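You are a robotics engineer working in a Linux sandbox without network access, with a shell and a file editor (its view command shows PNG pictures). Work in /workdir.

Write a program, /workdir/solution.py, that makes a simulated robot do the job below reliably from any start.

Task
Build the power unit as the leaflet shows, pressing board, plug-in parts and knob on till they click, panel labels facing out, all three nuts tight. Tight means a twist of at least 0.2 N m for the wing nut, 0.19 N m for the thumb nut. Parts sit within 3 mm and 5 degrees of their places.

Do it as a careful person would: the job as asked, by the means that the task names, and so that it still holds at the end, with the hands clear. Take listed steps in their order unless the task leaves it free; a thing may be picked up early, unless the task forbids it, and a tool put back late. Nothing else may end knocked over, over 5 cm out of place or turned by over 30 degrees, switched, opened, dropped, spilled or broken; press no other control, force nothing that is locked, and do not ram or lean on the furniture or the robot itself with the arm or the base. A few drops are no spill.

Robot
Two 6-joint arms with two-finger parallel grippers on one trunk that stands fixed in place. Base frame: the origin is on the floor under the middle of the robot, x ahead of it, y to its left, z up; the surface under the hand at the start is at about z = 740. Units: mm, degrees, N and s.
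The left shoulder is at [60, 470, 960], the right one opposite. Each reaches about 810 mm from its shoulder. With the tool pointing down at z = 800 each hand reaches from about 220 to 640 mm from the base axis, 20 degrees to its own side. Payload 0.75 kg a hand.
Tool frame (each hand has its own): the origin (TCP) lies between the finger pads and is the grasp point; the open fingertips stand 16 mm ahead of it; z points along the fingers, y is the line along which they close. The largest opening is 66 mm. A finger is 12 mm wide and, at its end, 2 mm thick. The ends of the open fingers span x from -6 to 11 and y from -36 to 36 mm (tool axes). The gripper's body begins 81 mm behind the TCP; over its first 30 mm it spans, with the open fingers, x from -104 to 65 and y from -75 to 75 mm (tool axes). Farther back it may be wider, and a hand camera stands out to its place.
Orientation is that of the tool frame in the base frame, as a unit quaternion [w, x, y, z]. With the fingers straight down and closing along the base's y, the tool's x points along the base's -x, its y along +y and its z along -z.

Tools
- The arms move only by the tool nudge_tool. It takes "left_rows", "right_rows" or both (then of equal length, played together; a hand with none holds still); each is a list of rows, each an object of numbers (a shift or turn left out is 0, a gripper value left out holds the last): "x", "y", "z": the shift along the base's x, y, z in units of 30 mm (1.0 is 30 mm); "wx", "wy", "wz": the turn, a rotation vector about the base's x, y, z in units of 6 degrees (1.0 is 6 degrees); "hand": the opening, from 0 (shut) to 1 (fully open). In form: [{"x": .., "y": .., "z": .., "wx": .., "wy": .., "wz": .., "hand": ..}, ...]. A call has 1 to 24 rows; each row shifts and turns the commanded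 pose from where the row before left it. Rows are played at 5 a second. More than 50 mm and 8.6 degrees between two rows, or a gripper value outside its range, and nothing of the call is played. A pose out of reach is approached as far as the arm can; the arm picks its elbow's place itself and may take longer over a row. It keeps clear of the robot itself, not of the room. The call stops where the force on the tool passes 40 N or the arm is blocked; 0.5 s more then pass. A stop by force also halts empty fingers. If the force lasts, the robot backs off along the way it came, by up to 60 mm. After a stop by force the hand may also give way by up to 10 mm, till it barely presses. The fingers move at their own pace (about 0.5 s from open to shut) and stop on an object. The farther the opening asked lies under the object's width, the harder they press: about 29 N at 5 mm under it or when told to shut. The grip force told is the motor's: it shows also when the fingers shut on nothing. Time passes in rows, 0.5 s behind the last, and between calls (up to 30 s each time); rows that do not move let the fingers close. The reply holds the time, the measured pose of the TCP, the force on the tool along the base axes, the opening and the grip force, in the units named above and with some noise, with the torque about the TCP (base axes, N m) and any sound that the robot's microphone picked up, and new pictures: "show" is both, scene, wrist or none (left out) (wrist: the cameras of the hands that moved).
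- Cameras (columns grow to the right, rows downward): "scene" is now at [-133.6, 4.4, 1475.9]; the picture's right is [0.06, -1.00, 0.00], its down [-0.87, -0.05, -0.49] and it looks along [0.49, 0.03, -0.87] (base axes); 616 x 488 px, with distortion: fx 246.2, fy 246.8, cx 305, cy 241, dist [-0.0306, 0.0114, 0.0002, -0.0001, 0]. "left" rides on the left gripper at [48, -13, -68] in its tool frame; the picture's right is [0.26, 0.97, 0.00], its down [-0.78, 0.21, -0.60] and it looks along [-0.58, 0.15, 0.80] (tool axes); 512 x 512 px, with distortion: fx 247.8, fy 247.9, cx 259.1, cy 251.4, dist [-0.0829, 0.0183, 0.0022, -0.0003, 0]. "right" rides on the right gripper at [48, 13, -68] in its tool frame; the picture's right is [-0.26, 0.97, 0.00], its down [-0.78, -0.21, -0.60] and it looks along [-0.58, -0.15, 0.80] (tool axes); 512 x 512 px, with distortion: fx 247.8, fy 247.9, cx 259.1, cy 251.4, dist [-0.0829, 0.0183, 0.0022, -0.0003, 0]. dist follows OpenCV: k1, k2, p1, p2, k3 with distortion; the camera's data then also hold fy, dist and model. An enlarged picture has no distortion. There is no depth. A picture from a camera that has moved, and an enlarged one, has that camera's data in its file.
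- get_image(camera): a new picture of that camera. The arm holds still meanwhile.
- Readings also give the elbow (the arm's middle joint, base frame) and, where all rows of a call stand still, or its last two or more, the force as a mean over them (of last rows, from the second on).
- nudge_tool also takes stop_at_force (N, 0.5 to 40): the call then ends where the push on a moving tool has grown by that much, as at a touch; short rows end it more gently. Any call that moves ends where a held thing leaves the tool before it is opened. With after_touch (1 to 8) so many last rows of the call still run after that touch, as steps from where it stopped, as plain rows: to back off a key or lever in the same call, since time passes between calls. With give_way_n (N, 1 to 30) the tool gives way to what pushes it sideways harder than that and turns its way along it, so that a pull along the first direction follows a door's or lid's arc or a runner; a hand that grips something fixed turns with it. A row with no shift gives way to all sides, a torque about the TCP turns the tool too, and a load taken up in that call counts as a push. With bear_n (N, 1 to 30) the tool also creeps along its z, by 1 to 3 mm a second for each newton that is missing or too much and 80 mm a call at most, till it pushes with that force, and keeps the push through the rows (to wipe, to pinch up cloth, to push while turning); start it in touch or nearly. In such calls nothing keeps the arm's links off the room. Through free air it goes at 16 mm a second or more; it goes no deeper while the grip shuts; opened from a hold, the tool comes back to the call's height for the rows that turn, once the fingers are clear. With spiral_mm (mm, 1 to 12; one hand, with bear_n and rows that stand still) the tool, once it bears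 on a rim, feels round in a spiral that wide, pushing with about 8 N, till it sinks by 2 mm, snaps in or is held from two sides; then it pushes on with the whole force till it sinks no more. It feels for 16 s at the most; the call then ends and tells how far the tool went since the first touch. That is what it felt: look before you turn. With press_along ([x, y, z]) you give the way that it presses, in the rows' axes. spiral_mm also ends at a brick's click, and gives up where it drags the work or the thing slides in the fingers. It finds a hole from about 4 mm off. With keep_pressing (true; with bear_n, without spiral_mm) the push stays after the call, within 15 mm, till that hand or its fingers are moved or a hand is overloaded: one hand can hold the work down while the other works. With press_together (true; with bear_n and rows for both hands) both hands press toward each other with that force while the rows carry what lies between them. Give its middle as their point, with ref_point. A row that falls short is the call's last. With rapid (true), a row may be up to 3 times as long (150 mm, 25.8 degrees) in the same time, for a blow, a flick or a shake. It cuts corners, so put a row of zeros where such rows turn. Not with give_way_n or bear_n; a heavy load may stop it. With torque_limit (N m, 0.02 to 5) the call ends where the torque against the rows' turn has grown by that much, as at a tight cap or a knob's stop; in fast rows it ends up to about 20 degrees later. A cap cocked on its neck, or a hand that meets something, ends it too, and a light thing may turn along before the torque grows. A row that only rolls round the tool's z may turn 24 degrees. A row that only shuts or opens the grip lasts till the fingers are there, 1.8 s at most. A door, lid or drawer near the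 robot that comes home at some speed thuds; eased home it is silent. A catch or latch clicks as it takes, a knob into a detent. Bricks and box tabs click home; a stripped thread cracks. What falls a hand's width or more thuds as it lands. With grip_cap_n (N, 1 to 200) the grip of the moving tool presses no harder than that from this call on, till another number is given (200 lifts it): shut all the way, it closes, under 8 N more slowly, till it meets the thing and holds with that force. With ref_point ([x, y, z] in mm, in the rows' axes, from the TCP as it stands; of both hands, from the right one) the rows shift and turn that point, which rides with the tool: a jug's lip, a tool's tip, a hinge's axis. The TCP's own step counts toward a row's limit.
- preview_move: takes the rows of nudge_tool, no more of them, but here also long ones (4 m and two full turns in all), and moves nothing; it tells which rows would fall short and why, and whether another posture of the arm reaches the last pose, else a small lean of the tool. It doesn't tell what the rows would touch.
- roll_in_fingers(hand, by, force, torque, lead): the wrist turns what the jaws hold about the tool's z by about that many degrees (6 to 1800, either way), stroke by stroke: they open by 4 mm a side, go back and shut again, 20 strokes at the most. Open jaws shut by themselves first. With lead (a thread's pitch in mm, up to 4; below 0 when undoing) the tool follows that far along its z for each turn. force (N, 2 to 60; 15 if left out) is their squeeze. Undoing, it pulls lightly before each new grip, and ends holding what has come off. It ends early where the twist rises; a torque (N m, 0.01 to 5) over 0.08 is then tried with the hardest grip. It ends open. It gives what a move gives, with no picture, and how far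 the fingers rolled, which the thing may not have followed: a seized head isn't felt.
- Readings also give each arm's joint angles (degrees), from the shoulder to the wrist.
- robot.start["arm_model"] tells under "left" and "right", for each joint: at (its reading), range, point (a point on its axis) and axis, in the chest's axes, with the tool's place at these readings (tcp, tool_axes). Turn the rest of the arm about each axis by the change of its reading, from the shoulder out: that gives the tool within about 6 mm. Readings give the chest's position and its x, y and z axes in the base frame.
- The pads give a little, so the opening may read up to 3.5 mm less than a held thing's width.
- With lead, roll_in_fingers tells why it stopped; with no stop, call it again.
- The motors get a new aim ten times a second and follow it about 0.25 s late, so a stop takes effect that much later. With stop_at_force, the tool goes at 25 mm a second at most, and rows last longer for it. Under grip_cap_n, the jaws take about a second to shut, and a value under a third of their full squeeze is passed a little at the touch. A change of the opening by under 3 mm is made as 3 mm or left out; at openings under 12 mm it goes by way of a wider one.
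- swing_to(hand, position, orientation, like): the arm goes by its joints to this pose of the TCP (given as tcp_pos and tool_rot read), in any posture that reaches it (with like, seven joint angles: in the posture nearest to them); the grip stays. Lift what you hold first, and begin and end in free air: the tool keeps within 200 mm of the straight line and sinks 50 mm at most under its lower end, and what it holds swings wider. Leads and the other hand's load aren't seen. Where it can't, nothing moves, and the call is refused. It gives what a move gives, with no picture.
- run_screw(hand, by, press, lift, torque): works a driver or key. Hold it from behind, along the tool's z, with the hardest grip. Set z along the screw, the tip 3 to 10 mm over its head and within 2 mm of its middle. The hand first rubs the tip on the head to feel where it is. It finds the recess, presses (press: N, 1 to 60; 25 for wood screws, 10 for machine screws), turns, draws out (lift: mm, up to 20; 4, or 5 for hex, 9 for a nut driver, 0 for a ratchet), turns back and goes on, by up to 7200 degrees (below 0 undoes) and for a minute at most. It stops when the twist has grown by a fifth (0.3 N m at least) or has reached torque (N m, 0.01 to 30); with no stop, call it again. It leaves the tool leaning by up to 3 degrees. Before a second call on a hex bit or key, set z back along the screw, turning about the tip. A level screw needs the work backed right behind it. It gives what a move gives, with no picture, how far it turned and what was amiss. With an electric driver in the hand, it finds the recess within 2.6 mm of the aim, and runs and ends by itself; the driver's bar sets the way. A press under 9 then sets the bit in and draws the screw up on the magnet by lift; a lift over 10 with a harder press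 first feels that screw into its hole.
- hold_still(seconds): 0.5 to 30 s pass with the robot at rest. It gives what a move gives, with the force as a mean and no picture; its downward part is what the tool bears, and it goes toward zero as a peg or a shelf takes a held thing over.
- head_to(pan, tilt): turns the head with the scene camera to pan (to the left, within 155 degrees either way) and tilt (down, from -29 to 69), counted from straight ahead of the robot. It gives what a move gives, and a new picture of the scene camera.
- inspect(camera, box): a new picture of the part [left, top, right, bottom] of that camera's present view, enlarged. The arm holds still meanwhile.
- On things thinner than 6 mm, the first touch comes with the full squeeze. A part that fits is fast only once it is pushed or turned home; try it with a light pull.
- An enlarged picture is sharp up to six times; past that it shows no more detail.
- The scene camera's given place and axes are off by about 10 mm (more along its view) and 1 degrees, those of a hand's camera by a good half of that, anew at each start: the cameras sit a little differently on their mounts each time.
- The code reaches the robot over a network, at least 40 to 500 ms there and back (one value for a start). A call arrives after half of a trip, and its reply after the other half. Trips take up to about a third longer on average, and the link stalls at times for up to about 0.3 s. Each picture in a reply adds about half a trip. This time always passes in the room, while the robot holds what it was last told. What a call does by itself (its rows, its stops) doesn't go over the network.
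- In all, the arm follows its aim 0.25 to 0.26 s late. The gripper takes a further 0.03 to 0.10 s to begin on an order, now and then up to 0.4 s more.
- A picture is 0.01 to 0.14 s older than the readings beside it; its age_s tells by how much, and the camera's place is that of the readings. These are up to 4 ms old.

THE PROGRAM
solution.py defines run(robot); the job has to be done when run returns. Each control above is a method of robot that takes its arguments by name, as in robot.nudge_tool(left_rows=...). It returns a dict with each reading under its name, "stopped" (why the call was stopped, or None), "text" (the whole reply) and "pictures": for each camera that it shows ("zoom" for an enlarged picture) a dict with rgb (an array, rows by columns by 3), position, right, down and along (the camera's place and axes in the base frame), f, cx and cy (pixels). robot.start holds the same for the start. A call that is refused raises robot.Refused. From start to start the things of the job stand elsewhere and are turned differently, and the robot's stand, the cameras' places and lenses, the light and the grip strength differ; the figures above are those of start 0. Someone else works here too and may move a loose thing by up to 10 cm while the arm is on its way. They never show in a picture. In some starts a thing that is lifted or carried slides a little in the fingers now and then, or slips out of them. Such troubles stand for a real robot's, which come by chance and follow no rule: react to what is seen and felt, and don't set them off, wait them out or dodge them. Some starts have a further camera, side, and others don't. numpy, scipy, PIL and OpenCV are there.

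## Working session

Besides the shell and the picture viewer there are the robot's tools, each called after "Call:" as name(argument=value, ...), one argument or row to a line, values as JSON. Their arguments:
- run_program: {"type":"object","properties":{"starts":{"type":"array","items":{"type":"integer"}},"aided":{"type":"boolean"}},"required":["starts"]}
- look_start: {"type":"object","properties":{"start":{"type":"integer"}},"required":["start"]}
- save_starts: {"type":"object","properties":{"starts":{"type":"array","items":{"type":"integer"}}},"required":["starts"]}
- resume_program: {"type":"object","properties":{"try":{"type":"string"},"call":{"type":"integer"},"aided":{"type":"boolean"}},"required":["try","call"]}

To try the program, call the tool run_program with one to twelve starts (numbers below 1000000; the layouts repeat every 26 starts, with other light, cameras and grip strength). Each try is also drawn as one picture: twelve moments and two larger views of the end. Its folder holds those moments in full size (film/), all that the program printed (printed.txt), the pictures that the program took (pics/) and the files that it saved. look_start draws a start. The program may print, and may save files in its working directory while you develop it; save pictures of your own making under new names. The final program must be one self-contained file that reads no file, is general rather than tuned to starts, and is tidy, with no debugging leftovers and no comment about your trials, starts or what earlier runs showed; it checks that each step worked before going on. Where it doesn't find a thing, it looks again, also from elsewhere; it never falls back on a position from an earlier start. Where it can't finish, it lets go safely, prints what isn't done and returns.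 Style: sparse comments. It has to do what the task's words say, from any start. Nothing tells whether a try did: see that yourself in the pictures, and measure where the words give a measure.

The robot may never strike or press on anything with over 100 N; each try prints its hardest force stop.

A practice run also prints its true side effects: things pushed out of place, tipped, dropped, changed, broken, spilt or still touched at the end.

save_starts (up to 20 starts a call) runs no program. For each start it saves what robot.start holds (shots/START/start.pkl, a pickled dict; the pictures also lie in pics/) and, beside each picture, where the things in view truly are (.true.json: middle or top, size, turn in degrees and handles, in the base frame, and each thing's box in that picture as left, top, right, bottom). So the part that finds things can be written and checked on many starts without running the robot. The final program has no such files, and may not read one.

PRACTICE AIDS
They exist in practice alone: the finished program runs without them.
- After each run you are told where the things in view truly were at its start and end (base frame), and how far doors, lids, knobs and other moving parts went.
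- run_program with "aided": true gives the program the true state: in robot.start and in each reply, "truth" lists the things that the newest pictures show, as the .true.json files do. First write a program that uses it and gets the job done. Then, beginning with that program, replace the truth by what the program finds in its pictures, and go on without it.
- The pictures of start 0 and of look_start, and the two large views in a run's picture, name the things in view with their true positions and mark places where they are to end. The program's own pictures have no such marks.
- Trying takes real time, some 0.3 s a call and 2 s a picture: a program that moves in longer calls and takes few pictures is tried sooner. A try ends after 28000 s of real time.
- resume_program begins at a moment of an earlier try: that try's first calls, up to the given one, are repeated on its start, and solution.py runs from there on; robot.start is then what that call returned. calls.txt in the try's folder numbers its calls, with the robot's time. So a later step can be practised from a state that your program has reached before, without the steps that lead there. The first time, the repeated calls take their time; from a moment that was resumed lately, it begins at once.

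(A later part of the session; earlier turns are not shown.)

Call:
run_program(
  starts=[64,65,66,67,69,72,74,53,55,57,63,68],
)

```text
start 64: the program ran to its end; ended at 3010 s after 1800 calls; force stops 0; side effects: none; picture: runs/044_start64/film.png
truly, at the start (base frame, mm): unit chassis middle [469.0, 244.0, 781.0], turned -178.0 degrees; white transformer seat middle [265.0, 328.0, 747.0], turned -109.0 degrees; ring transformer middle [268.0, 228.0, 755.0], turned 41.0 degrees; clamp disc middle [251.0, 143.0, 744.0], turned -89.0 degrees; case fan middle [296.0, -119.0, 765.0], turned -66.0 degrees; white front panel middle [490.0, 505.0, 775.0], turned -90.0 degrees; black rear panel middle [530.0, 505.0, 775.0], turned -90.0 degrees; unit lid middle [363.0, 556.0, 753.0], turned -92.0 degrees; main board middle [509.0, -22.0, 752.0], turned -89.0 degrees; blue capacitor middle [389.0, -99.0, 752.0], turned 177.0 degrees; blue capacitor middle [612.0, -233.0, 752.0], turned 154.0 degrees; yellow choke middle [525.0, -261.0, 751.0], turned 102.0 degrees; red relay middle [640.0, -137.0, 751.0], turned 148.0 degrees; black heat sink middle [515.0, -186.0, 756.0], turned 112.0 degrees; white fuse middle [276.0, -25.0, 755.0], turned -90.0 degrees; white fuse middle [312.0, -25.0, 755.0], turned -90.0 degrees
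truly, at the end (base frame, mm): unit chassis middle [457.0, 254.0, 781.0], turned -174.0 degrees; black rear panel middle [468.0, 165.0, 777.0], turned -174.0 degrees; unit lid middle [458.0, 239.0, 821.0], turned -173.0 degrees; thumb nut middle [334.0, 226.0, 817.0], turned -154.0 degrees; thumb nut middle [584.0, 254.0, 817.0], turned -7.0 degrees; orange knob middle [383.0, 279.0, 822.0], turned -110.0 degrees; green terminal plug middle [378.0, 330.0, 758.0], turned -173.0 degrees

start 65: the program ran to its end; ended at 3343 s after 1970 calls; force stops 0; side effects: none; picture: runs/044_start65/film.png
truly, at the start (base frame, mm): unit chassis middle [562.0, 141.0, 781.0], turned -96.0 degrees; white transformer seat middle [369.0, 273.0, 747.0], turned -96.0 degrees; ring transformer middle [381.0, 171.0, 755.0], turned -111.0 degrees; clamp disc middle [395.0, 65.0, 744.0], turned -84.0 degrees; case fan middle [451.0, -237.0, 765.0], turned 143.0 degrees; white front panel middle [590.0, 455.0, 775.0], turned -90.0 degrees; black rear panel middle [630.0, 455.0, 775.0], turned -90.0 degrees; unit lid middle [446.0, 471.0, 753.0], turned -77.0 degrees; main board middle [640.0, -93.0, 752.0], turned -92.0 degrees; blue capacitor middle [524.0, -197.0, 752.0], turned 62.0 degrees; blue capacitor middle [483.0, -330.0, 752.0], turned 10.0 degrees; yellow choke middle [382.0, -178.0, 751.0], turned 122.0 degrees; red relay middle [357.0, -299.0, 751.0], turned 42.0 degrees; black heat sink middle [679.0, -244.0, 756.0], turned -149.0 degrees; white fuse middle [376.0, -75.0, 755.0], turned -90.0 degrees; white fuse middle [412.0, -75.0, 755.0], turned -90.0 degrees
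truly, at the end (base frame, mm): unit chassis middle [404.0, 177.0, 781.0], turned -81.0 degrees; unit lid middle [418.0, 179.0, 821.0], turned -81.0 degrees; thumb nut middle [437.0, 55.0, 817.0], turned 12.0 degrees; orange knob middle [382.0, 102.0, 822.0], turned 70.0 degrees

start 66: the program ran to its end; ended at 1884 s after 1275 calls; force stops 0; side effects: none; picture: runs/044_start66/film.png
truly, at the start (base frame, mm): unit chassis middle [460.0, 299.0, 781.0], turned -74.0 degrees; white transformer seat middle [275.0, 427.0, 747.0], turned -82.0 degrees; ring transformer middle [262.0, 334.0, 755.0], turned -83.0 degrees; clamp disc middle [290.0, 252.0, 744.0], turned -93.0 degrees; case fan middle [336.0, -176.0, 765.0], turned -152.0 degrees; white front panel middle [490.0, 605.0, 775.0], turned -90.0 degrees; black rear panel middle [530.0, 605.0, 775.0], turned -90.0 degrees; unit lid middle [342.0, 685.0, 753.0], turned -82.0 degrees; main board middle [571.0, 29.0, 752.0], turned -99.0 degrees; blue capacitor middle [333.0, -81.0, 752.0], turned -27.0 degrees; blue capacitor middle [395.0, -157.0, 752.0], turned 63.0 degrees; yellow choke middle [416.0, 50.0, 751.0], turned 131.0 degrees; red relay middle [443.0, -243.0, 751.0], turned 133.0 degrees; black heat sink middle [229.0, 85.0, 756.0], turned -75.0 degrees; white fuse middle [276.0, 75.0, 755.0], turned -90.0 degrees; white fuse middle [312.0, 75.0, 755.0], turned -90.0 degrees
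truly, at the end (base frame, mm): unit chassis middle [458.0, 299.0, 781.0], turned -74.0 degrees; white transformer seat middle [482.0, 389.0, 753.0], turned -95.0 degrees; ring transformer middle [481.0, 389.0, 764.0], turned -102.0 degrees; clamp disc middle [482.0, 389.0, 783.0], turned -96.0 degrees; case fan middle [411.0, 368.0, 771.0], turned -73.0 degrees; white front panel middle [401.0, 281.0, 777.0], turned -74.0 degrees; black rear panel middle [351.0, -43.0, 771.0], turned 75.0 degrees; unit lid middle [342.0, 685.0, 753.0], turned -82.0 degrees; main board middle [483.0, 265.0, 764.0], turned -73.0 degrees; blue capacitor middle [471.0, 313.0, 776.0], turned -74.0 degrees; blue capacitor middle [507.0, 324.0, 776.0], turned -73.0 degrees; yellow choke middle [433.0, 300.0, 765.0], turned -73.0 degrees; red relay middle [441.0, 258.0, 770.0], turned -73.0 degrees; black heat sink middle [531.0, 246.0, 773.0], turned -73.0 degrees; white fuse middle [457.0, 212.0, 766.0], turned -73.0 degrees; white fuse middle [488.0, 221.0, 766.0], turned -73.0 degrees
Stopped, because no place for the rear panel as it is held. Not done: rear panel, lid, knob, thumb nut, thumb nut

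start 67: the program ran to its end; ended at 2386 s after 1799 calls; force stops 0; side effects: none; picture: runs/044_start67/film.png
truly, at the start (base frame, mm): unit chassis middle [486.0, 202.0, 781.0], turned -81.0 degrees; white transformer seat middle [269.0, 342.0, 747.0], turned -75.0 degrees; ring transformer middle [283.0, 230.0, 755.0], turned -98.0 degrees; clamp disc middle [253.0, 147.0, 744.0], turned 144.0 degrees; case fan middle [457.0, -166.0, 765.0], turned 76.0 degrees; white front panel middle [490.0, 505.0, 775.0], turned -90.0 degrees; black rear panel middle [530.0, 505.0, 775.0], turned -90.0 degrees; unit lid middle [358.0, 537.0, 753.0], turned 95.0 degrees; main board middle [598.0, -86.0, 752.0], turned 57.0 degrees; blue capacitor middle [388.0, -144.0, 752.0], turned 129.0 degrees; blue capacitor middle [287.0, -208.0, 752.0], turned 7.0 degrees; yellow choke middle [318.0, -344.0, 751.0], turned -73.0 degrees; red relay middle [349.0, -205.0, 751.0], turned 13.0 degrees; black heat sink middle [356.0, -275.0, 756.0], turned 96.0 degrees; white fuse middle [276.0, -25.0, 755.0], turned -90.0 degrees; white fuse middle [312.0, -25.0, 755.0], turned -90.0 degrees
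truly, at the end (base frame, mm): unit chassis middle [431.0, 237.0, 781.0], turned -58.0 degrees; white front panel middle [380.0, 204.0, 777.0], turned -58.0 degrees; unit lid middle [444.0, 244.0, 821.0], turned -58.0 degrees; thumb nut middle [377.0, 351.0, 817.0], turned 30.0 degrees; thumb nut middle [510.0, 137.0, 817.0], turned -23.0 degrees; orange knob middle [440.0, 159.0, 822.0], turned 58.0 degrees; green terminal plug middle [397.0, 133.0, 758.0], turned -58.0 degrees

start 69: the program ran to its end; ended at 2052 s after 1117 calls; force stops 0; side effects: none; picture: runs/044_start69/film.png
truly, at the start (base frame, mm): unit chassis middle [483.0, 121.0, 781.0], turned -91.0 degrees; white transformer seat middle [318.0, 250.0, 747.0], turned -90.0 degrees; ring transformer middle [446.0, -118.0, 755.0], turned 24.0 degrees; clamp disc middle [297.0, 13.0, 744.0], turned 175.0 degrees; case fan middle [498.0, -370.0, 765.0], turned -140.0 degrees; white front panel middle [540.0, 405.0, 775.0], turned -90.0 degrees; black rear panel middle [580.0, 405.0, 775.0], turned -90.0 degrees; unit lid middle [413.0, 511.0, 753.0], turned -89.0 degrees; main board middle [582.0, -124.0, 752.0], turned -106.0 degrees; blue capacitor middle [641.0, 27.0, 752.0], turned -98.0 degrees; blue capacitor middle [370.0, -435.0, 752.0], turned -67.0 degrees; yellow choke middle [410.0, -316.0, 751.0], turned -124.0 degrees; red relay middle [284.0, -180.0, 751.0], turned 85.0 degrees; black heat sink middle [361.0, -241.0, 756.0], turned -152.0 degrees; white fuse middle [326.0, -125.0, 755.0], turned -90.0 degrees; white fuse middle [362.0, -125.0, 755.0], turned -90.0 degrees
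truly, at the end (base frame, mm): unit chassis middle [369.0, 123.0, 781.0], turned -93.0 degrees; ring transformer middle [421.0, 200.0, 764.0], turned 40.0 degrees; clamp disc middle [421.0, 200.0, 783.0], turned -175.0 degrees; case fan middle [498.0, -370.0, 765.0], turned -140.0 degrees; white front panel middle [540.0, 405.0, 775.0], turned -90.0 degrees; black rear panel middle [580.0, 405.0, 775.0], turned -90.0 degrees; unit lid middle [413.0, 511.0, 753.0], turned -89.0 degrees; main board middle [381.0, 83.0, 764.0], turned -93.0 degrees; blue capacitor middle [385.0, 133.0, 776.0], turned -93.0 degrees; blue capacitor middle [423.0, 130.0, 776.0], turned -93.0 degrees; yellow choke middle [345.0, 133.0, 765.0], turned -94.0 degrees; red relay middle [284.0, -180.0, 751.0], turned 85.0 degrees; black heat sink middle [419.0, 47.0, 770.0], turned -93.0 degrees; white fuse middle [326.0, -125.0, 755.0], turned -90.0 degrees; white fuse middle [362.0, -125.0, 755.0], turned -90.0 degrees; wing nut middle [421.0, 201.0, 795.0], turned 43.0 degrees
Stopped, because the relay is not where it was. Not done: relay, fuse, fuse, terminal block, fan, front panel, rear panel, lid, knob, thumb nut, thumb nut

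start 72: the program ran to its end; ended at 3454 s after 2269 calls; force stops 0; side effects: none; picture: runs/044_start72/film.png
truly, at the start (base frame, mm): unit chassis middle [502.0, 48.0, 781.0], turned -75.0 degrees; white transformer seat middle [314.0, 243.0, 747.0], turned 58.0 degrees; ring transformer middle [305.0, 49.0, 755.0], turned -101.0 degrees; clamp disc middle [245.0, -65.0, 744.0], turned 123.0 degrees; case fan middle [300.0, -333.0, 765.0], turned -174.0 degrees; white front panel middle [490.0, 355.0, 775.0], turned -90.0 degrees; black rear panel middle [530.0, 355.0, 775.0], turned -90.0 degrees; unit lid middle [346.0, 461.0, 753.0], turned 85.0 degrees; main board middle [562.0, -198.0, 752.0], turned -88.0 degrees; blue capacitor middle [424.0, -246.0, 752.0], turned -2.0 degrees; blue capacitor middle [395.0, -315.0, 752.0], turned 135.0 degrees; yellow choke middle [580.0, -433.0, 751.0], turned 78.0 degrees; red relay middle [694.0, -323.0, 751.0], turned 175.0 degrees; black heat sink middle [366.0, -159.0, 756.0], turned 98.0 degrees; white fuse middle [276.0, -175.0, 755.0], turned -90.0 degrees; white fuse middle [312.0, -175.0, 755.0], turned -90.0 degrees
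truly, at the end (base frame, mm): unit chassis middle [357.0, -19.0, 781.0], turned -46.0 degrees; white transformer seat middle [336.0, 71.0, 753.0], turned 2.0 degrees; ring transformer middle [336.0, 70.0, 764.0], turned -120.0 degrees; clamp disc middle [336.0, 71.0, 783.0], turned 50.0 degrees; case fan middle [283.0, 20.0, 771.0], turned -46.0 degrees; white front panel middle [312.0, -61.0, 777.0], turned -46.0 degrees; black rear panel middle [421.0, 43.0, 777.0], turned -46.0 degrees; unit lid middle [367.0, -9.0, 821.0], turned -46.0 degrees; main board middle [395.0, -38.0, 764.0], turned -46.0 degrees; blue capacitor middle [361.0, -1.0, 776.0], turned -46.0 degrees; blue capacitor middle [389.0, 25.0, 776.0], turned -46.0 degrees; yellow choke middle [334.0, -30.0, 765.0], turned -46.0 degrees; red relay middle [360.0, -63.0, 770.0], turned -46.0 degrees; black heat sink middle [447.0, -35.0, 770.0], turned -46.0 degrees; thumb nut middle [279.0, 81.0, 817.0], turned 35.0 degrees; thumb nut middle [454.0, -100.0, 817.0], turned 61.0 degrees

start 74: the program ran to its end; ended at 2662 s after 2027 calls; force stops 0; side effects: none; picture: runs/044_start74/film.png
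truly, at the start (base frame, mm): unit chassis middle [453.0, 154.0, 781.0], turned -89.0 degrees; white transformer seat middle [268.0, 220.0, 747.0], turned -101.0 degrees; ring transformer middle [269.0, 101.0, 755.0], turned -127.0 degrees; clamp disc middle [404.0, -164.0, 744.0], turned 48.0 degrees; case fan middle [480.0, -336.0, 765.0], turned 54.0 degrees; white front panel middle [490.0, 455.0, 775.0], turned -90.0 degrees; black rear panel middle [530.0, 455.0, 775.0], turned -90.0 degrees; unit lid middle [339.0, 453.0, 753.0], turned -100.0 degrees; main board middle [530.0, -121.0, 752.0], turned -83.0 degrees; blue capacitor middle [287.0, -236.0, 752.0], turned 150.0 degrees; blue capacitor middle [545.0, -293.0, 752.0], turned 149.0 degrees; yellow choke middle [588.0, 66.0, 751.0], turned 120.0 degrees; red relay middle [355.0, -372.0, 751.0], turned 152.0 degrees; black heat sink middle [412.0, -248.0, 756.0], turned 179.0 degrees; white fuse middle [276.0, -75.0, 755.0], turned -90.0 degrees; white fuse middle [312.0, -75.0, 755.0], turned -90.0 degrees
truly, at the end (base frame, mm): unit chassis middle [397.0, 168.0, 781.0], turned -86.0 degrees; black rear panel middle [486.0, 174.0, 777.0], turned -86.0 degrees; unit lid middle [410.0, 169.0, 821.0], turned -86.0 degrees; main board middle [414.0, 129.0, 764.0], turned -86.0 degrees; thumb nut middle [420.0, 43.0, 817.0], turned 141.0 degrees; orange knob middle [367.0, 96.0, 822.0], turned 137.0 degrees; green terminal plug middle [318.0, 92.0, 758.0], turned -86.0 degrees

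start 53: the program ran to its end; ended at 2808 s after 1841 calls; force stops 0; side effects: none; picture: runs/044_start53/film.png
truly, at the start (base frame, mm): unit chassis middle [435.0, 113.0, 781.0], turned -93.0 degrees; white transformer seat middle [272.0, 227.0, 747.0], turned 21.0 degrees; ring transformer middle [590.0, 285.0, 755.0], turned 113.0 degrees; clamp disc middle [261.0, -9.0, 744.0], turned 97.0 degrees; case fan middle [512.0, -414.0, 765.0], turned -19.0 degrees; white front panel middle [490.0, 405.0, 775.0], turned -90.0 degrees; black rear panel middle [530.0, 405.0, 775.0], turned -90.0 degrees; unit lid middle [333.0, 426.0, 753.0], turned -91.0 degrees; main board middle [528.0, -149.0, 752.0], turned 31.0 degrees; blue capacitor middle [590.0, 140.0, 752.0], turned 117.0 degrees; blue capacitor middle [257.0, 132.0, 752.0], turned 141.0 degrees; yellow choke middle [239.0, -233.0, 751.0], turned -81.0 degrees; red relay middle [336.0, -290.0, 751.0], turned -131.0 degrees; black heat sink middle [271.0, -359.0, 756.0], turned -137.0 degrees; white fuse middle [276.0, -125.0, 755.0], turned -90.0 degrees; white fuse middle [312.0, -125.0, 755.0], turned -90.0 degrees
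truly, at the end (base frame, mm): unit chassis middle [381.0, 98.0, 781.0], turned -90.0 degrees; white front panel middle [320.0, 99.0, 777.0], turned -90.0 degrees; unit lid middle [396.0, 98.0, 821.0], turned -90.0 degrees; thumb nut middle [395.0, -28.0, 817.0], turned 122.0 degrees; thumb nut middle [396.0, 224.0, 817.0], turned 140.0 degrees; orange knob middle [348.0, 28.0, 822.0], turned 49.0 degrees; green terminal plug middle [297.0, 28.0, 758.0], turned -90.0 degrees

start 55: the program ran to its end; ended at 3333 s after 2014 calls; force stops 0; side effects: none; picture: runs/044_start55/film.png
truly, at the start (base frame, mm): unit chassis middle [448.0, 90.0, 781.0], turned -91.0 degrees; white transformer seat middle [299.0, 203.0, 747.0], turned -74.0 degrees; ring transformer middle [263.0, 105.0, 755.0], turned 6.0 degrees; clamp disc middle [288.0, 17.0, 744.0], turned 101.0 degrees; case fan middle [634.0, -119.0, 765.0], turned 110.0 degrees; white front panel middle [490.0, 405.0, 775.0], turned -90.0 degrees; black rear panel middle [530.0, 405.0, 775.0], turned -90.0 degrees; unit lid middle [346.0, 428.0, 753.0], turned 74.0 degrees; main board middle [515.0, -145.0, 752.0], turned -90.0 degrees; blue capacitor middle [412.0, -129.0, 752.0], turned 130.0 degrees; blue capacitor middle [653.0, -293.0, 752.0], turned -66.0 degrees; yellow choke middle [358.0, -324.0, 751.0], turned -69.0 degrees; red relay middle [498.0, -388.0, 751.0], turned -78.0 degrees; black heat sink middle [502.0, -320.0, 756.0], turned -93.0 degrees; white fuse middle [276.0, -125.0, 755.0], turned -90.0 degrees; white fuse middle [312.0, -125.0, 755.0], turned -90.0 degrees
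truly, at the end (base frame, mm): unit chassis middle [358.0, 124.0, 781.0], turned -95.0 degrees; white transformer seat middle [413.0, 199.0, 753.0], turned -103.0 degrees; ring transformer middle [412.0, 198.0, 764.0], turned -16.0 degrees; white front panel middle [298.0, 130.0, 777.0], turned -95.0 degrees; black rear panel middle [447.0, 117.0, 777.0], turned -95.0 degrees; unit lid middle [372.0, 124.0, 821.0], turned -95.0 degrees; main board middle [368.0, 83.0, 764.0], turned -95.0 degrees; black heat sink middle [405.0, 45.0, 770.0], turned -95.0 degrees; thumb nut middle [361.0, -3.0, 817.0], turned 45.0 degrees; thumb nut middle [384.0, 248.0, 817.0], turned 177.0 degrees; orange knob middle [318.0, 58.0, 822.0], turned 69.0 degrees; green terminal plug middle [268.0, 62.0, 758.0], turned -95.0 degrees

start 57: the program ran to its end; ended at 2125 s after 1229 calls; force stops 0; side effects: none; picture: runs/044_start57/film.png
truly, at the start (base frame, mm): unit chassis middle [592.0, 146.0, 781.0], turned 99.0 degrees; white transformer seat middle [365.0, 280.0, 747.0], turned -98.0 degrees; ring transformer middle [417.0, 108.0, 755.0], turned -58.0 degrees; clamp disc middle [508.0, -133.0, 744.0], turned 85.0 degrees; case fan middle [383.0, -162.0, 765.0], turned -42.0 degrees; white front panel middle [590.0, 455.0, 775.0], turned -90.0 degrees; black rear panel middle [630.0, 455.0, 775.0], turned -90.0 degrees; unit lid middle [440.0, 475.0, 753.0], turned 88.0 degrees; main board middle [631.0, -111.0, 752.0], turned -83.0 degrees; blue capacitor middle [390.0, -280.0, 752.0], turned 151.0 degrees; blue capacitor middle [437.0, -334.0, 752.0], turned -165.0 degrees; yellow choke middle [473.0, -41.0, 751.0], turned -140.0 degrees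; red relay middle [362.0, 29.0, 751.0], turned -75.0 degrees; black heat sink middle [691.0, -235.0, 756.0], turned -164.0 degrees; white fuse middle [376.0, -75.0, 755.0], turned -90.0 degrees; white fuse middle [412.0, -75.0, 755.0], turned -90.0 degrees
truly, at the end (base frame, mm): unit chassis middle [537.0, 160.0, 781.0], turned 72.0 degrees; ring transformer middle [465.0, 100.0, 764.0], turned -10.0 degrees; clamp disc middle [466.0, 99.0, 783.0], turned 71.0 degrees; case fan middle [383.0, -162.0, 765.0], turned -42.0 degrees; white front panel middle [590.0, 455.0, 775.0], turned -90.0 degrees; black rear panel middle [630.0, 455.0, 775.0], turned -90.0 degrees; unit lid middle [440.0, 475.0, 753.0], turned 88.0 degrees; main board middle [536.0, 202.0, 764.0], turned 71.0 degrees; blue capacitor middle [518.0, 156.0, 776.0], turned 72.0 degrees; blue capacitor middle [482.0, 168.0, 776.0], turned 72.0 degrees; yellow choke middle [556.0, 145.0, 765.0], turned 71.0 degrees; red relay middle [411.0, 281.0, 751.0], turned 76.0 degrees; black heat sink middle [509.0, 247.0, 770.0], turned -109.0 degrees; white fuse middle [376.0, -75.0, 755.0], turned -90.0 degrees; white fuse middle [412.0, -75.0, 755.0], turned -90.0 degrees; wing nut middle [466.0, 99.0, 795.0], turned 64.0 degrees
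Stopped, because the relay is not where it was. Not done: relay, fuse, fuse, terminal block, fan, front panel, rear panel, lid, knob, thumb nut, thumb nut

start 63: the program ran to its end; ended at 2495 s after 1665 calls; force stops 0; side effects: none; picture: runs/044_start63/film.png
truly, at the start (base frame, mm): unit chassis middle [531.0, 207.0, 781.0], turned -89.0 degrees; white transformer seat middle [318.0, 391.0, 747.0], turned -90.0 degrees; ring transformer middle [373.0, 263.0, 755.0], turned -85.0 degrees; clamp disc middle [366.0, 153.0, 744.0], turned -71.0 degrees; case fan middle [574.0, -235.0, 765.0], turned -1.0 degrees; white front panel middle [540.0, 555.0, 775.0], turned -90.0 degrees; black rear panel middle [580.0, 555.0, 775.0], turned -90.0 degrees; unit lid middle [356.0, 594.0, 753.0], turned -90.0 degrees; main board middle [434.0, -177.0, 752.0], turned -177.0 degrees; blue capacitor middle [300.0, -140.0, 752.0], turned 76.0 degrees; blue capacitor middle [642.0, -227.0, 752.0], turned -90.0 degrees; yellow choke middle [426.0, 10.0, 751.0], turned 152.0 degrees; red relay middle [310.0, -64.0, 751.0], turned 73.0 degrees; black heat sink middle [612.0, -122.0, 756.0], turned -93.0 degrees; white fuse middle [326.0, 25.0, 755.0], turned -90.0 degrees; white fuse middle [362.0, 25.0, 755.0], turned -90.0 degrees
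truly, at the end (base frame, mm): unit chassis middle [511.0, 256.0, 781.0], turned -101.0 degrees; white transformer seat middle [572.0, 326.0, 753.0], turned -138.0 degrees; ring transformer middle [572.0, 326.0, 764.0], turned -143.0 degrees; clamp disc middle [574.0, 326.0, 783.0], turned -101.0 degrees; case fan middle [501.0, 340.0, 771.0], turned -101.0 degrees; white front panel middle [489.0, 526.0, 743.0], turned -82.0 degrees; black rear panel middle [580.0, 555.0, 775.0], turned -90.0 degrees; unit lid middle [356.0, 594.0, 753.0], turned -90.0 degrees; main board middle [518.0, 215.0, 764.0], turned -100.0 degrees; blue capacitor middle [528.0, 263.0, 776.0], turned -100.0 degrees; blue capacitor middle [566.0, 257.0, 776.0], turned -99.0 degrees; yellow choke middle [489.0, 269.0, 765.0], turned -101.0 degrees; red relay middle [477.0, 228.0, 770.0], turned -100.0 degrees; black heat sink middle [551.0, 174.0, 770.0], turned 80.0 degrees; white fuse middle [471.0, 180.0, 766.0], turned -100.0 degrees; white fuse middle [502.0, 174.0, 766.0], turned -100.0 degrees
Stopped, because the front panel is not to be found. Not done: front panel, rear panel, lid, knob, thumb nut, thumb nut

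start 68: the program ran to its end; ended at 2586 s after 1990 calls; force stops 0; side effects: none; picture: runs/044_start68/film.png
truly, at the start (base frame, mm): unit chassis middle [496.0, 100.0, 781.0], turned -90.0 degrees; white transformer seat middle [334.0, 218.0, 747.0], turned -103.0 degrees; ring transformer middle [315.0, 113.0, 755.0], turned -97.0 degrees; clamp disc middle [344.0, 42.0, 744.0], turned -87.0 degrees; case fan middle [549.0, -405.0, 765.0], turned 7.0 degrees; white front panel middle [540.0, 405.0, 775.0], turned -90.0 degrees; black rear panel middle [580.0, 405.0, 775.0], turned -90.0 degrees; unit lid middle [410.0, 435.0, 753.0], turned -103.0 degrees; main board middle [565.0, -145.0, 752.0], turned -90.0 degrees; blue capacitor middle [360.0, -209.0, 752.0], turned -9.0 degrees; blue capacitor middle [301.0, -23.0, 752.0], turned -48.0 degrees; yellow choke middle [412.0, -273.0, 751.0], turned 88.0 degrees; red relay middle [423.0, -112.0, 751.0], turned -40.0 degrees; black heat sink middle [659.0, -306.0, 756.0], turned 110.0 degrees; white fuse middle [326.0, -125.0, 755.0], turned -90.0 degrees; white fuse middle [362.0, -125.0, 755.0], turned -90.0 degrees
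truly, at the end (base frame, mm): unit chassis middle [380.0, 136.0, 781.0], turned -101.0 degrees; white front panel middle [321.0, 147.0, 777.0], turned -101.0 degrees; unit lid middle [395.0, 132.0, 821.0], turned -101.0 degrees; thumb nut middle [370.0, 10.0, 817.0], turned -110.0 degrees; thumb nut middle [418.0, 257.0, 817.0], turned 83.0 degrees; orange knob middle [335.0, 72.0, 822.0], turned -129.0 degrees; green terminal plug middle [285.0, 83.0, 758.0], turned -101.0 degrees
```

```bash
cd /workdir; ls runs | grep 044; for r in 69 57; do echo "== $r"; awk '/STATE 9 /,0' runs/044_start$r/log.txt | grep -v " play " | cut -c1-130 | head -40; done
```

```text
044_start53
044_start55
044_start57
044_start63
044_start64
044_start65
044_start66
044_start67
044_start68
044_start69
044_start72
044_start74
== 69
881 1249 #### STATE 9 relay
884 1257 sight relay 0.75 0.76 497 [0.2 -0.2 1.4 0.6 -0.1 0.5]
884 1257 evidence [16.0 6.4] [7.3 -5.0]
884 1257 votes [21.9 0.0]
884 1257 == pick relay 3.40 right 28 51.91
887 1265 sight relay 0.56 0.16 550 [0.3 1.4 0.4 -0.2 0.2 -0.5]
887 1265 !!! TROUBLE the relay is not where it was
895 1287 search relay [(0.77, 286, -178, 751)]
906 1317 examine relay 0.64 [285.9 -178.0 751.2] [10.0 -0.1 -0.3]
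908 1340 sight relay 0.74 0.70 502 [-0.1 -0.4 0.5 -0.0 -0.3 0.1]
908 1340 evidence [17.8 9.4] [4.1 -6.9]
908 1340 votes [19.5 0.0]
910 1345 sight relay 0.64 0.85 507 [0.3 0.5 0.1 -0.1 0.2 -0.5]
910 1345 evidence [1.9 1.2] [0.3 -0.5]
910 1345 votes [21.0 0.0]
910 1345 == pick relay 3.39 right 28 51.67
913 1356 sight relay 0.57 0.16 558 [-0.4 0.9 0.5 -1.0 0.1 0.1]
913 1356 !!! TROUBLE the relay is not where it was
921 1378 search relay [(0.77, 286, -178, 751)]
932 1408 examine relay 0.65 [285.9 -177.6 751.6] [10.0 -0.2 0.2]
934 1431 sight relay 0.73 0.71 501 [-0.0 -0.9 1.3 -2.8 -0.8 0.4]
934 1431 evidence [16.5 8.1] [2.5 -7.0]
934 1431 votes [17.8 0.0]
936 1436 sight relay 0.64 0.82 507 [0.4 0.4 -0.2 0.0 0.2 -0.4]
936 1436 evidence [2.4 1.4] [0.4 -0.4]
936 1436 votes [19.6 0.0]
939 1447 sight relay 0.70 0.45 542 [1.1 0.1 -0.9 -0.1 -0.2 0.8]
939 1447 evidence [20.0 2.2] [7.7 -4.9]
939 1447 votes [49.9 0.0]
939 1447 == pick relay 3.39 right 28 51.84
942 1457 sight relay 0.55 0.14 555 [-1.5 0.9 1.2 -0.2 0.4 -0.9]
942 1457 !!! TROUBLE the relay is not where it was
950 1479 search relay [(0.77, 287, -178, 751)]
961 1510 examine relay 0.67 [285.9 -177.9 751.3] [10.0 -0.1 -0.3]
963 1519 sight relay 0.74 0.71 502 [-0.0 -0.4 0.8 0.2 -0.3 0.2]
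963 1519 evidence [18.1 8.9] [3.6 -6.9]
963 1519 votes [19.8 0.0]
965 1524 sight relay 0.66 0.83 508 [0.5 0.3 -0.5 0.1 0.3 -0.3]
965 1524 evidence [2.4 1.6] [0.2 -0.5]
965 1524 votes [21.3 0.0]
== 57
1012 1558 #### STATE 9 relay
1012 1558 == pick relay 4.85 left 32 2.60
1014 1561 sight relay 0.78 0.76 455 [-0.0 -0.2 0.0 -0.4 0.0 -0.5]
1018 1566 at [-0.1 0.7 -0.9 -0.0 0.1 -0.5]
1019 1568 grip 30.80 32.80
1021 1569 held 0.63 451 [-0.0 0.1 0.2 0.0 -0.4 0.3] 30.80
1021 1569 put 4.80 False [407.8 264.4 751.3]
1023 1574 held 0.55 452 [-0.0 -0.0 0.0 -0.0 -0.0 0.0] 30.80
1029 1581 down [-0.2 0.6 -0.0 -0.1 -0.4 -0.1]
1032 1585 == pick relay 3.81 left 28 52.48
1034 1589 sight relay 0.64 0.22 517 [-0.5 -0.2 -0.0 -0.0 -0.0 0.6]
1034 1589 !!! TROUBLE the relay is not where it was
1042 1607 search relay [(0.76, 412, 280, 751)]
1051 1626 examine relay 0.65 [411.6 280.0 750.9] [10.0 0.0 -0.3]
1053 1648 sight relay 0.65 0.77 555 [0.8 -0.5 -1.3 -0.1 -0.2 0.7]
1053 1648 evidence [14.4 2.9] [8.7 -6.6]
1053 1648 votes [27.0 0.0]
1053 1648 == pick relay 3.79 left 28 51.96
1055 1654 sight relay 0.66 0.22 511 [-0.2 -0.4 1.2 1.2 -0.3 0.5]
1055 1654 !!! TROUBLE the relay is not where it was
1064 1672 search relay [(0.76, 412, 280, 751)]
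1073 1691 examine relay 0.67 [411.8 280.1 750.9] [10.0 0.1 -0.2]
1075 1701 sight relay 0.74 0.75 556 [0.2 -0.5 -1.4 -0.1 -0.4 0.4]
1075 1701 evidence [14.2 2.7] [9.6 -6.4]
1075 1701 votes [27.6 0.0]
1075 1701 == pick relay 3.76 left 28 51.24
1077 1706 sight relay 0.65 0.20 513 [0.1 -0.2 1.2 0.7 0.2 0.5]
1077 1706 !!! TROUBLE the relay is not where it was
1085 1723 search relay [(0.75, 412, 280, 750)]
1094 1742 examine relay 0.66 [411.6 280.0 750.9] [10.0 -0.0 -0.3]
1096 1751 sight relay 0.67 0.75 554 [0.9 -0.4 -1.7 -0.0 -0.1 0.4]
1096 1751 evidence [15.3 3.0] [9.5 -6.7]
1096 1751 votes [28.6 0.0]
1096 1751 == pick relay 3.76 left 28 51.47
1098 1756 sight relay 0.66 0.18 512 [-0.6 -0.2 1.5 0.8 -0.3 0.3]
1098 1756 !!! TROUBLE the relay is not where it was
1107 1774 search relay [(0.76, 412, 280, 751)]
1116 1794 examine relay 0.66 [411.7 280.0 751.0] [10.0 -0.0 -0.3]
1118 1816 sight relay 0.65 0.76 556 [0.7 -0.9 -1.5 -0.0 -0.1 0.3]
1118 1816 evidence [15.7 2.8] [8.9 -6.7]
```

```bash
cd /workdir && sed -n 1,246p src/k_world.py
```

```text
# ---------------------------------------------------------------- what is where

LOOKOUTS = {
    "left": [(-55, 5, 95, 0, 85, -65), (-25, 15, 85, -5, 100, -15), (-30, 20, 85, 10, 55, -35),
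             (-60, 50, 45, 20, 100, -120), (-5, 5, 120, -60, 45, -100), (20, 10, 90, -5, 60, -145),
             (30, -5, 95, 0, 65, -140), (10, 20, 100, -10, 90, 5), (15, 15, 80, 5, 105, 25),
             (10, -5, 120, 30, 60, 85), (5, 15, 90, 25, 75, 115), (-30, 10, 110, 45, 55, 130),
             (-50, 0, 125, 50, 35, 60), (-55, 45, 50, 25, 80, 90)],
    "right": [(25, 20, 80, 10, 95, 40), (55, 5, 90, 10, 70, 135), (35, 10, 115, 40, 50, 115),
              (-15, 5, 115, 50, 55, 65), (45, 20, 70, -15, 105, -90), (55, 45, 55, -30, 75, -75),
              (50, 20, 95, -40, 40, -90), (50, 35, 60, -30, 70, -150), (45, 5, 115, -35, 60, -160),
              (30, 15, 80, -15, 65, -155), (25, 10, 90, -35, 65, -150)]}
STOCK = {"rack": [("front panel", shift(0, -20, 4)), ("rear panel", shift(0, 20, 4))],
         "fuse holder": [("fuse", shift(0, -18, 8)), ("fuse", shift(0, 18, 8))]}
LANDMARKS = ["lid", "board", "chassis", "seat"]
LARGE = ["lid", "board"]
SUNDRIES = ["rack", "fuse holder", "transformer", "relay", "capacitor", "capacitor", "terminal block", "knob",
            "choke", "thumb nut", "thumb nut", "disc", "fan", "heat sink", "wing nut"]
GIVE = np.array([(1, 0.3, 0.7, 1, 2, 1), (4, 0.4, 5, 1.5, 8, 1.5), (5, 1.5, 5, 8, 12, 8)]) * np.repeat((1, DEG), 3)
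SWINGS = [(0, a, 0) for a in (0, -6, 6, -15, 15, -30, 30)]
SKEWS = [(0, a, 0) for a in (-60, -45, 45, 60)] + [(x, 0, z) for x, z in product((0, -12, 12), repeat=2)]
STUDS = [shift(-126, 0, 70), shift(126, 0, 70)]
UNIT_OUTLINE = np.vstack([np.linspace((*a, 0), (*b, 0), 24) for corners in (rect(268, 164), rect(64, 28, 70, -96))
                          for a, b in zip(corners, np.roll(corners, 1, 0))])


def joined(bodies):
    return Shape([s.at(T) for shape, T in bodies for s in shape.solids])


def level(T):
    return shift(*T[:2, 3], BENCH) @ rz(heading(T[:, 0]))


def fit_any_way(views, kind, pose, others):
    """The fit of a part near this pose that may lie on any side, or lean on something."""
    shape, best = kind.shape, Fit(pose)
    for tilt in (1.5, 12, 12):
        if tilt < 5:
            starts = [T @ twin for T in kind.lookalikes(pose, True) for twin in kind.twins[:2]]
        else:
            middle = apply(best.pose, shape.middle)
            starts = [about(middle, turn(spin)) @ best.pose for spin in Rotation.random(160, random_state=len(starts)).as_rotvec()]
        prior = spread(6, 1 + tilt / 2, tilt, 15)
        rough = sorted((fit(views, shape, T, prior, others, catch=5, count=120) for T in starts), key=lambda f: -f.score)
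        for T in [best.pose, *[f.pose @ twin for f in rough[:8] for twin in kind.twins]]:
            f = fit(views, shape, T, prior, others, count=400)
            f.score = np.sqrt(f.score * agreement(views, shape, f.pose, others))
            best = f if f.score > best.score + tilt / 1000 else best
        if best.score > 0.66:
            break
    return best


def fit_leaning(views, shape, T, others):
    """The fit of a large part near this pose that may lie aslant on something."""
    middle = apply(T, shape.middle)
    views = sorted(views, key=lambda view: -view.scale(middle) * view.inside(view.project(middle), 1))[:6]
    for catch in (25, 15, 6):
        f = fit(views, shape, T, spread(15, 10, 10, 8), others, catch=catch, count=250)
        T = f.pose
    f.score = float(np.sqrt(f.score * agreement(views, shape, T, others)))
    return f


class World:
    """What is where, as far as the hand cameras have shown it."""

    def __init__(self, arms):
        self.arms, self.things, self.leaflet, self.free = arms, [], None, None

    def named(self, name):
        return next(thing for thing in self.things if thing.name == name)

    def nearest_arm(self, point):
        return min(self.arms, key=lambda arm: norm(arm.shoulder[:3, 3] - point))

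    def bodies(self, *without):
        return [(thing.shape, thing.pose) for thing in self.things if thing not in without]

    def relief(self, *without):
        room = [(ROBOT, shift(0, 0, BENCH))] + ([] if self.leaflet is None else [(LEAFLET_STAIRS, self.leaflet)])
        return Relief(room + self.bodies(*without))

    def look_around(self, change=0):
        views = []
        for arm in self.arms:
            for k, q in enumerate(LOOKOUTS[arm.side]):
                arm.swing(np.add(q, change) * DEG, (66, 66, 45, 66, 20)[k % 5])
                views.append(arm.picture())
            arm.swing(PARK)
        return views

    def finder(self, views, *without):
        finder = Finder(views)
        if self.leaflet is not None:
            finder.explain(SHAPES["leaflet"], self.leaflet, wholly=True)
        for body in self.bodies(*without):
            finder.explain(*body)
        return finder

    def learn(self, views):
        """Finds the arms' errors."""
        for arm in self.arms:
            own = [view for view in views if view.arm is arm]
            find_mount(arm, own)
            arm.bench_tint = find_bench_tint([arm.locate(view) for view in own])
        matches = match_features(views)
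        calibrate(self.arms, views, matches, (8, 6, 4, 3, 2, 1, 0.5, 0.3, 0.2, 0.15, 0.15))
        self.leaflet, self.things = find_leaflet(views, matches), []
        self.recognise(views, LANDMARKS)
        sightings = [sightings_of(views, thing.shape, thing.pose, self.bodies(thing)) for thing in self.things]
        calibrate(self.arms, views, matches, (0.2, 0.15, 0.15, 0.15), sightings)
        self.leaflet, self.things = find_leaflet(views, matches), []

    def recognise(self, views, names, least=0.5):
        """Adds the named things that the views show, and returns the names of the others."""
        finder, missing = self.finder(views), []
        top, open_top = finder.bench()
        for name in names:
            stock = STOCK.get(name, [])
            shape = joined([(SHAPES[part], T) for part, T in [(name, np.eye(4)), *stock]])
            covered = finder.covered()
            area = grown(top, -2) & ~grown(covered, 2) if name == "wing nut" else grown(top, 1) & ~covered
            if shape.radius < 50:
                bulky = grown(grown(~grown(open_top | covered, 1) & ~(finder.bare & grown(open_top, 4)), -9), 13)
                area &= ~bulky | (finder.CELLS[..., 0] < 550)
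            fits = finder.find(shape, KINDS[name].lying, area & within_reach(finder.CELLS, 740))
            note(name[:5] + " " + "/".join("%.0f" % (100 * f.score) for f in fits[:2]))  #D
            if fits and fits[0].score > least:
                finder.explain(shape, fits[0].pose)
                self.things += [Thing(name, fits[0].pose), *[Thing(part, fits[0].pose @ T) for part, T in stock]]
            else:
                missing.append(name)
            for view in views:
                view.blurred = {}
        self.free = top & (finder.bare | grown(finder.covered(), 5))
        return missing

    def survey(self):
        for arm in reversed(self.arms):
            arm.swing(PARK)
        views = []
        for change, least in ((0, 0.5), ((6, -3, 0, 0, 0, 15), 0.43), ((-6, -3, 0, 0, 0, -10), 0.35)):
            views = views[::2] + self.look_around(change)
            self.learn(views)
            missing = self.recognise(views, LANDMARKS + SUNDRIES, least)
            if not missing:
                return
        raise Trouble("not found: " + ", ".join(missing))

    def make_way(self, arm):
        """Parks the other arm."""
        for other in self.arms:
            if other is not arm and not other.parked:
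                other.travel(other.kin.tool(PARK), self.relief())

    def face(self, point, distance, direction, arms):
        """Takes a camera to where it has the point in free view, from about that direction."""
        relief, options = self.relief(), []
        turns = np.array([rz(yaw * DEG) @ ry(lean * DEG) @ DOWN for yaw in range(0, 360, 15) for lean in range(-30, 30, 10)])
        for arm, far in product(arms, (1, 1.4, 2)):
            tools = shift(point) @ turns @ shift(-apply(arm.kin.eye, far * distance * unit(np.array([0, -0.25, 1]))))
            cost = (arm.kin.strain(tools) + 4 * (1 - unit((tools @ arm.kin.eye)[:, :3, 3] - point) @ unit(direction))
                    + 0.6 * far + 0.1 * abs(arm.kin.rough_joints(tools) - arm.q).max(1))
            cost[relief.pinch(tools, OPENING) > -25] = np.inf
            options.append((cost.min(), arm, tools[cost.argmin()]))
        cost, arm, T = min(options, key=lambda option: option[0])
        if not np.isfinite(cost):
            raise Trouble("no camera gets there")
        self.make_way(arm)
        arm.travel(T, relief, OPENING)
        return arm

    def directions(self, point, count):
        """Directions to look from, the first from the nearest shoulder."""
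        first = heading(self.nearest_arm(point).shoulder[:3, 3] - point)
        return [np.array([np.cos(a), np.sin(a), 1.3]) for a in first + np.array([0, 100, -100, 180, 50, -50])[:count] * DEG]

    def sides(self, thing):
        """The same for a thing; a panel is looked at from its label first."""
        if "panel" not in thing.name:
            return self.directions(thing.middle, 5)
        label = thing.pose[:3, 1] * (1 if "rear" in thing.name else -1)
        return [label + 1.3 * UP, 1.3 * UP - label]

    def sight(self, arm, thing, prior, search, *seats):
        """Looks closely at a thing; True, and its pose is renewed, if it is about where it should be."""
        view, others = arm.close_view(apply(thing.pose, thing.shape.corners), search + 5), self.bodies(thing)
        f = max((fit(view, thing.shape, T, prior, others, reach) for T in (thing.pose, *seats) for reach in (search, 0)),
                key=lambda f: f.score)
        if thing.shape.radius < 50 and (f.score < (0.45 if seats else 0.6) or not thing.told):
            tries = [fit(view, thing.shape, T, prior, others, 5, count=200) for T in thing.kind.lookalikes(f.pose)]
            for rough in sorted(tries, key=lambda f: -f.score)[:3]:
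                other = fit(view, thing.shape, rough.pose, prior, others)
                if other.score > f.score + 0.04:
                    f = other
            f.pose = min(f.pose @ thing.kind.twins, key=lambda T: norm(offset(thing.pose, T)[3:]))
            if norm(offset(thing.pose, f.pose)[3:]) > 25 * DEG:
                thing.votes[:] = 0
        for seat in seats:
            seated = fit(view, thing.shape, seat, spread(0.3, 0.2, 0.2, 0.4), others, catch=1.5)
            f = seated if seated.score > f.score - 0.06 else f
        colours = agreement([view], thing.shape, f.pose, others)
        log("sight", thing.name, f.score, colours, f.count, offset(thing.pose, f.pose) * U)  #D
        snap(view, [(thing.shape, f.pose)], others, thing.name)  #D
        if f.score < 0.42 or f.score * colours < 0.2:
            return False
        thing.pose = f.pose
        if not thing.told:
            thing.vote(evidence(view, thing.shape, [f.pose @ twin for twin in thing.kind.twins], others))
            log("votes", thing.votes)  #D
        return True

    def tell_apart(self, thing):
        """Looks at a thing from several sides, till it is clear which way round it is."""
        for direction in self.sides(thing):
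            if thing.told:
                break
            arm = self.face(thing.middle, 140 + thing.shape.radius, direction, self.arms)
            if not self.sight(arm, thing, thing.kind.prior, 10):
                return False
        thing.votes[0] = max(thing.votes[0], DECISIVE)
        return True

    def second_view(self, load):
        """The other hand's picture of a held panel, whose own camera sees little more than its edge."""
        arm, thing, relief = load.arm, load.thing, self.relief(load.thing)
        other, back = next(other for other in self.arms if other is not arm), raised(arm.tool, 20)
        arm.slide(back)
        tools = np.array([about(apply(back, PAD), rz(yaw * DEG)) @ back for yaw in range(-90, 91, 15)])
        facing = abs(tools[:, :3, 1] @ unit((other.shoulder - back)[:3, 3]))
        arm.travel(tools[np.argmax(facing - arm.kin.strain(tools) - 0.3 * abs(arm.kin.rough_joints(tools) - arm.q).max(1))],
                   relief, None, load.hull)
        other.watch(arm.tool[:3, 3])
        fingers, T = joined(finger_bodies(np.eye(4), arm.width)), arm.tool @ load.pose
        view = other.close_view(np.vstack([apply(T, thing.shape.corners), apply(arm.tool, fingers.corners)]), 22)
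        f = fit(view, fingers, arm.tool, spread(5, 5, 0.4, 0.4), [(thing.shape, T)], search=18)
        log("fingers", f.score, f.count, offset(arm.tool, f.pose) * U)  #D
        snap(view, [(fingers, f.pose)], [], "fingers")  #D
        arm.travel(back, relief, None, load.hull)
        view.pose, view.hand = arm.tool @ inv(f.pose) @ view.pose, [(fingers, arm.tool)]
        return [view] if f.score > 0.4 else []
```

```bash
cd /workdir && cat dev/sheets.py; python3 dev/sheets.py 330 044_start69 887 939 044_start57 1034; grep -n "def agreement" -B1 -A32 src/*.py | cut -d- -f3- ; grep -n '"relay"' -A3 src/c_parts.py
```

```text
import sys,glob,cv2,os;sys.path.insert(0,'/workdir/dev')
from vis import *
sz=int(sys.argv[1]);ims=[]
for a in sys.argv[2:]:
    if 'start' in a: d=sorted(glob.glob(f'/workdir/runs/*{a}'))[-1];N=sorted(int(os.path.basename(f)[:-4]) for f in glob.glob(d+'/v/*.pkl'));continue
    raw=a[0]=='r';a=a.lstrip('r');lo,hi=map(int,(a+'-'+a).split('-')[:2])
    for n in N:
        if lo<=n<=hi:
            if os.path.exists(f'{d}/v/{n}.jpg') and not raw: ims.append(cv2.imread(f'{d}/v/{n}.jpg')[...,::-1])
            else: im=bright(cv2.imdecode(pickle.load(open(f'{d}/v/{n}.pkl','rb'))['jpg'],1),.9);cv2.putText(im,str(n),(3,20),0,.7,(255,255,0),2);ims.append(im)
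save('c1',grid(ims,min(len(ims),1600//sz),(sz,sz)));print(len(ims))
3

src/h_find.py:65:def agreement(views, shape, T, others=()):
    """The share of the shape's pixels that have its colours."""
    good, total = 0.0, 10.0
    for view in views:
        pixels = pixels_on(view, shape, T, 500)
        _, colour, _, who = cast([(shape, T), *others], view.pose[:3, 3], view.rays(pixels))
        codes = colour_codes(view)[pixels[:, 1], pixels[:, 0]]
        shown = (who == 0) & (codes != HIDDEN)
        good, total = good + LIKENESS[codes[shown], colour[shown]].sum(), total + shown.sum()
    return good / total


def evidence(view, shape, poses, others):
    """For each of several like poses, the area (sq mm) in which colours and edges speak for it alone."""
    pixels = pixels_on(view, shape, poses[0], 9000, 4)
    scale, codes = view.scale(apply(poses[0], shape.middle)), colour_codes(view)[pixels[:, 1], pixels[:, 0]]
    colours = np.array([cast([(shape, T), *others], view.pose[:3, 3], view.rays(pixels))[1] for T in poses])
    telling = (colours != colours[0]).any(0)
    area = LIKENESS[codes[telling], colours[:, telling]].sum(1) * np.ptp(pixels, axis=0).prod() / len(pixels) / scale ** 2
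    lines = [Outline(view, shape, T, [*others, *view.hand], 5000) for T in poses]
    places = [line.place(T)[0] for line, T in zip(lines, poses)]
    edges = np.zeros(len(poses))
    for k, (line, T) in enumerate(zip(lines, poses)):
        own = np.max([KDTree(other).query(places[k])[0] for other in places], 0) > max(0.6 * scale, 2.5)
        error, strength, _ = line.match(T, 4, 1, 3)
        edges[k] = (line.weight * own) @ (strength / (1 + (error / 2.5) ** 4) - 0.4) * 2.5 / scale
    log("evidence", area, edges)  #D
    return area + edges


def rests(shape, sides):
    """The poses in which the shape lies on z = 0 with one of these sides (x, y, z; X, Y, Z opposite) up."""
    poses, faces = [], ConvexHull(shape.corners).equations
125:    "relay": relay_solids(),
126-    "fuse": fuse_solids(),
127-    "terminal block": terminal_solids(),
128-    "fan": [prism(rect(15, 50), 0, 50, "black"), spot(rect(8, 16, -25), 7.5, "white").at(ry(90 * DEG))],
```

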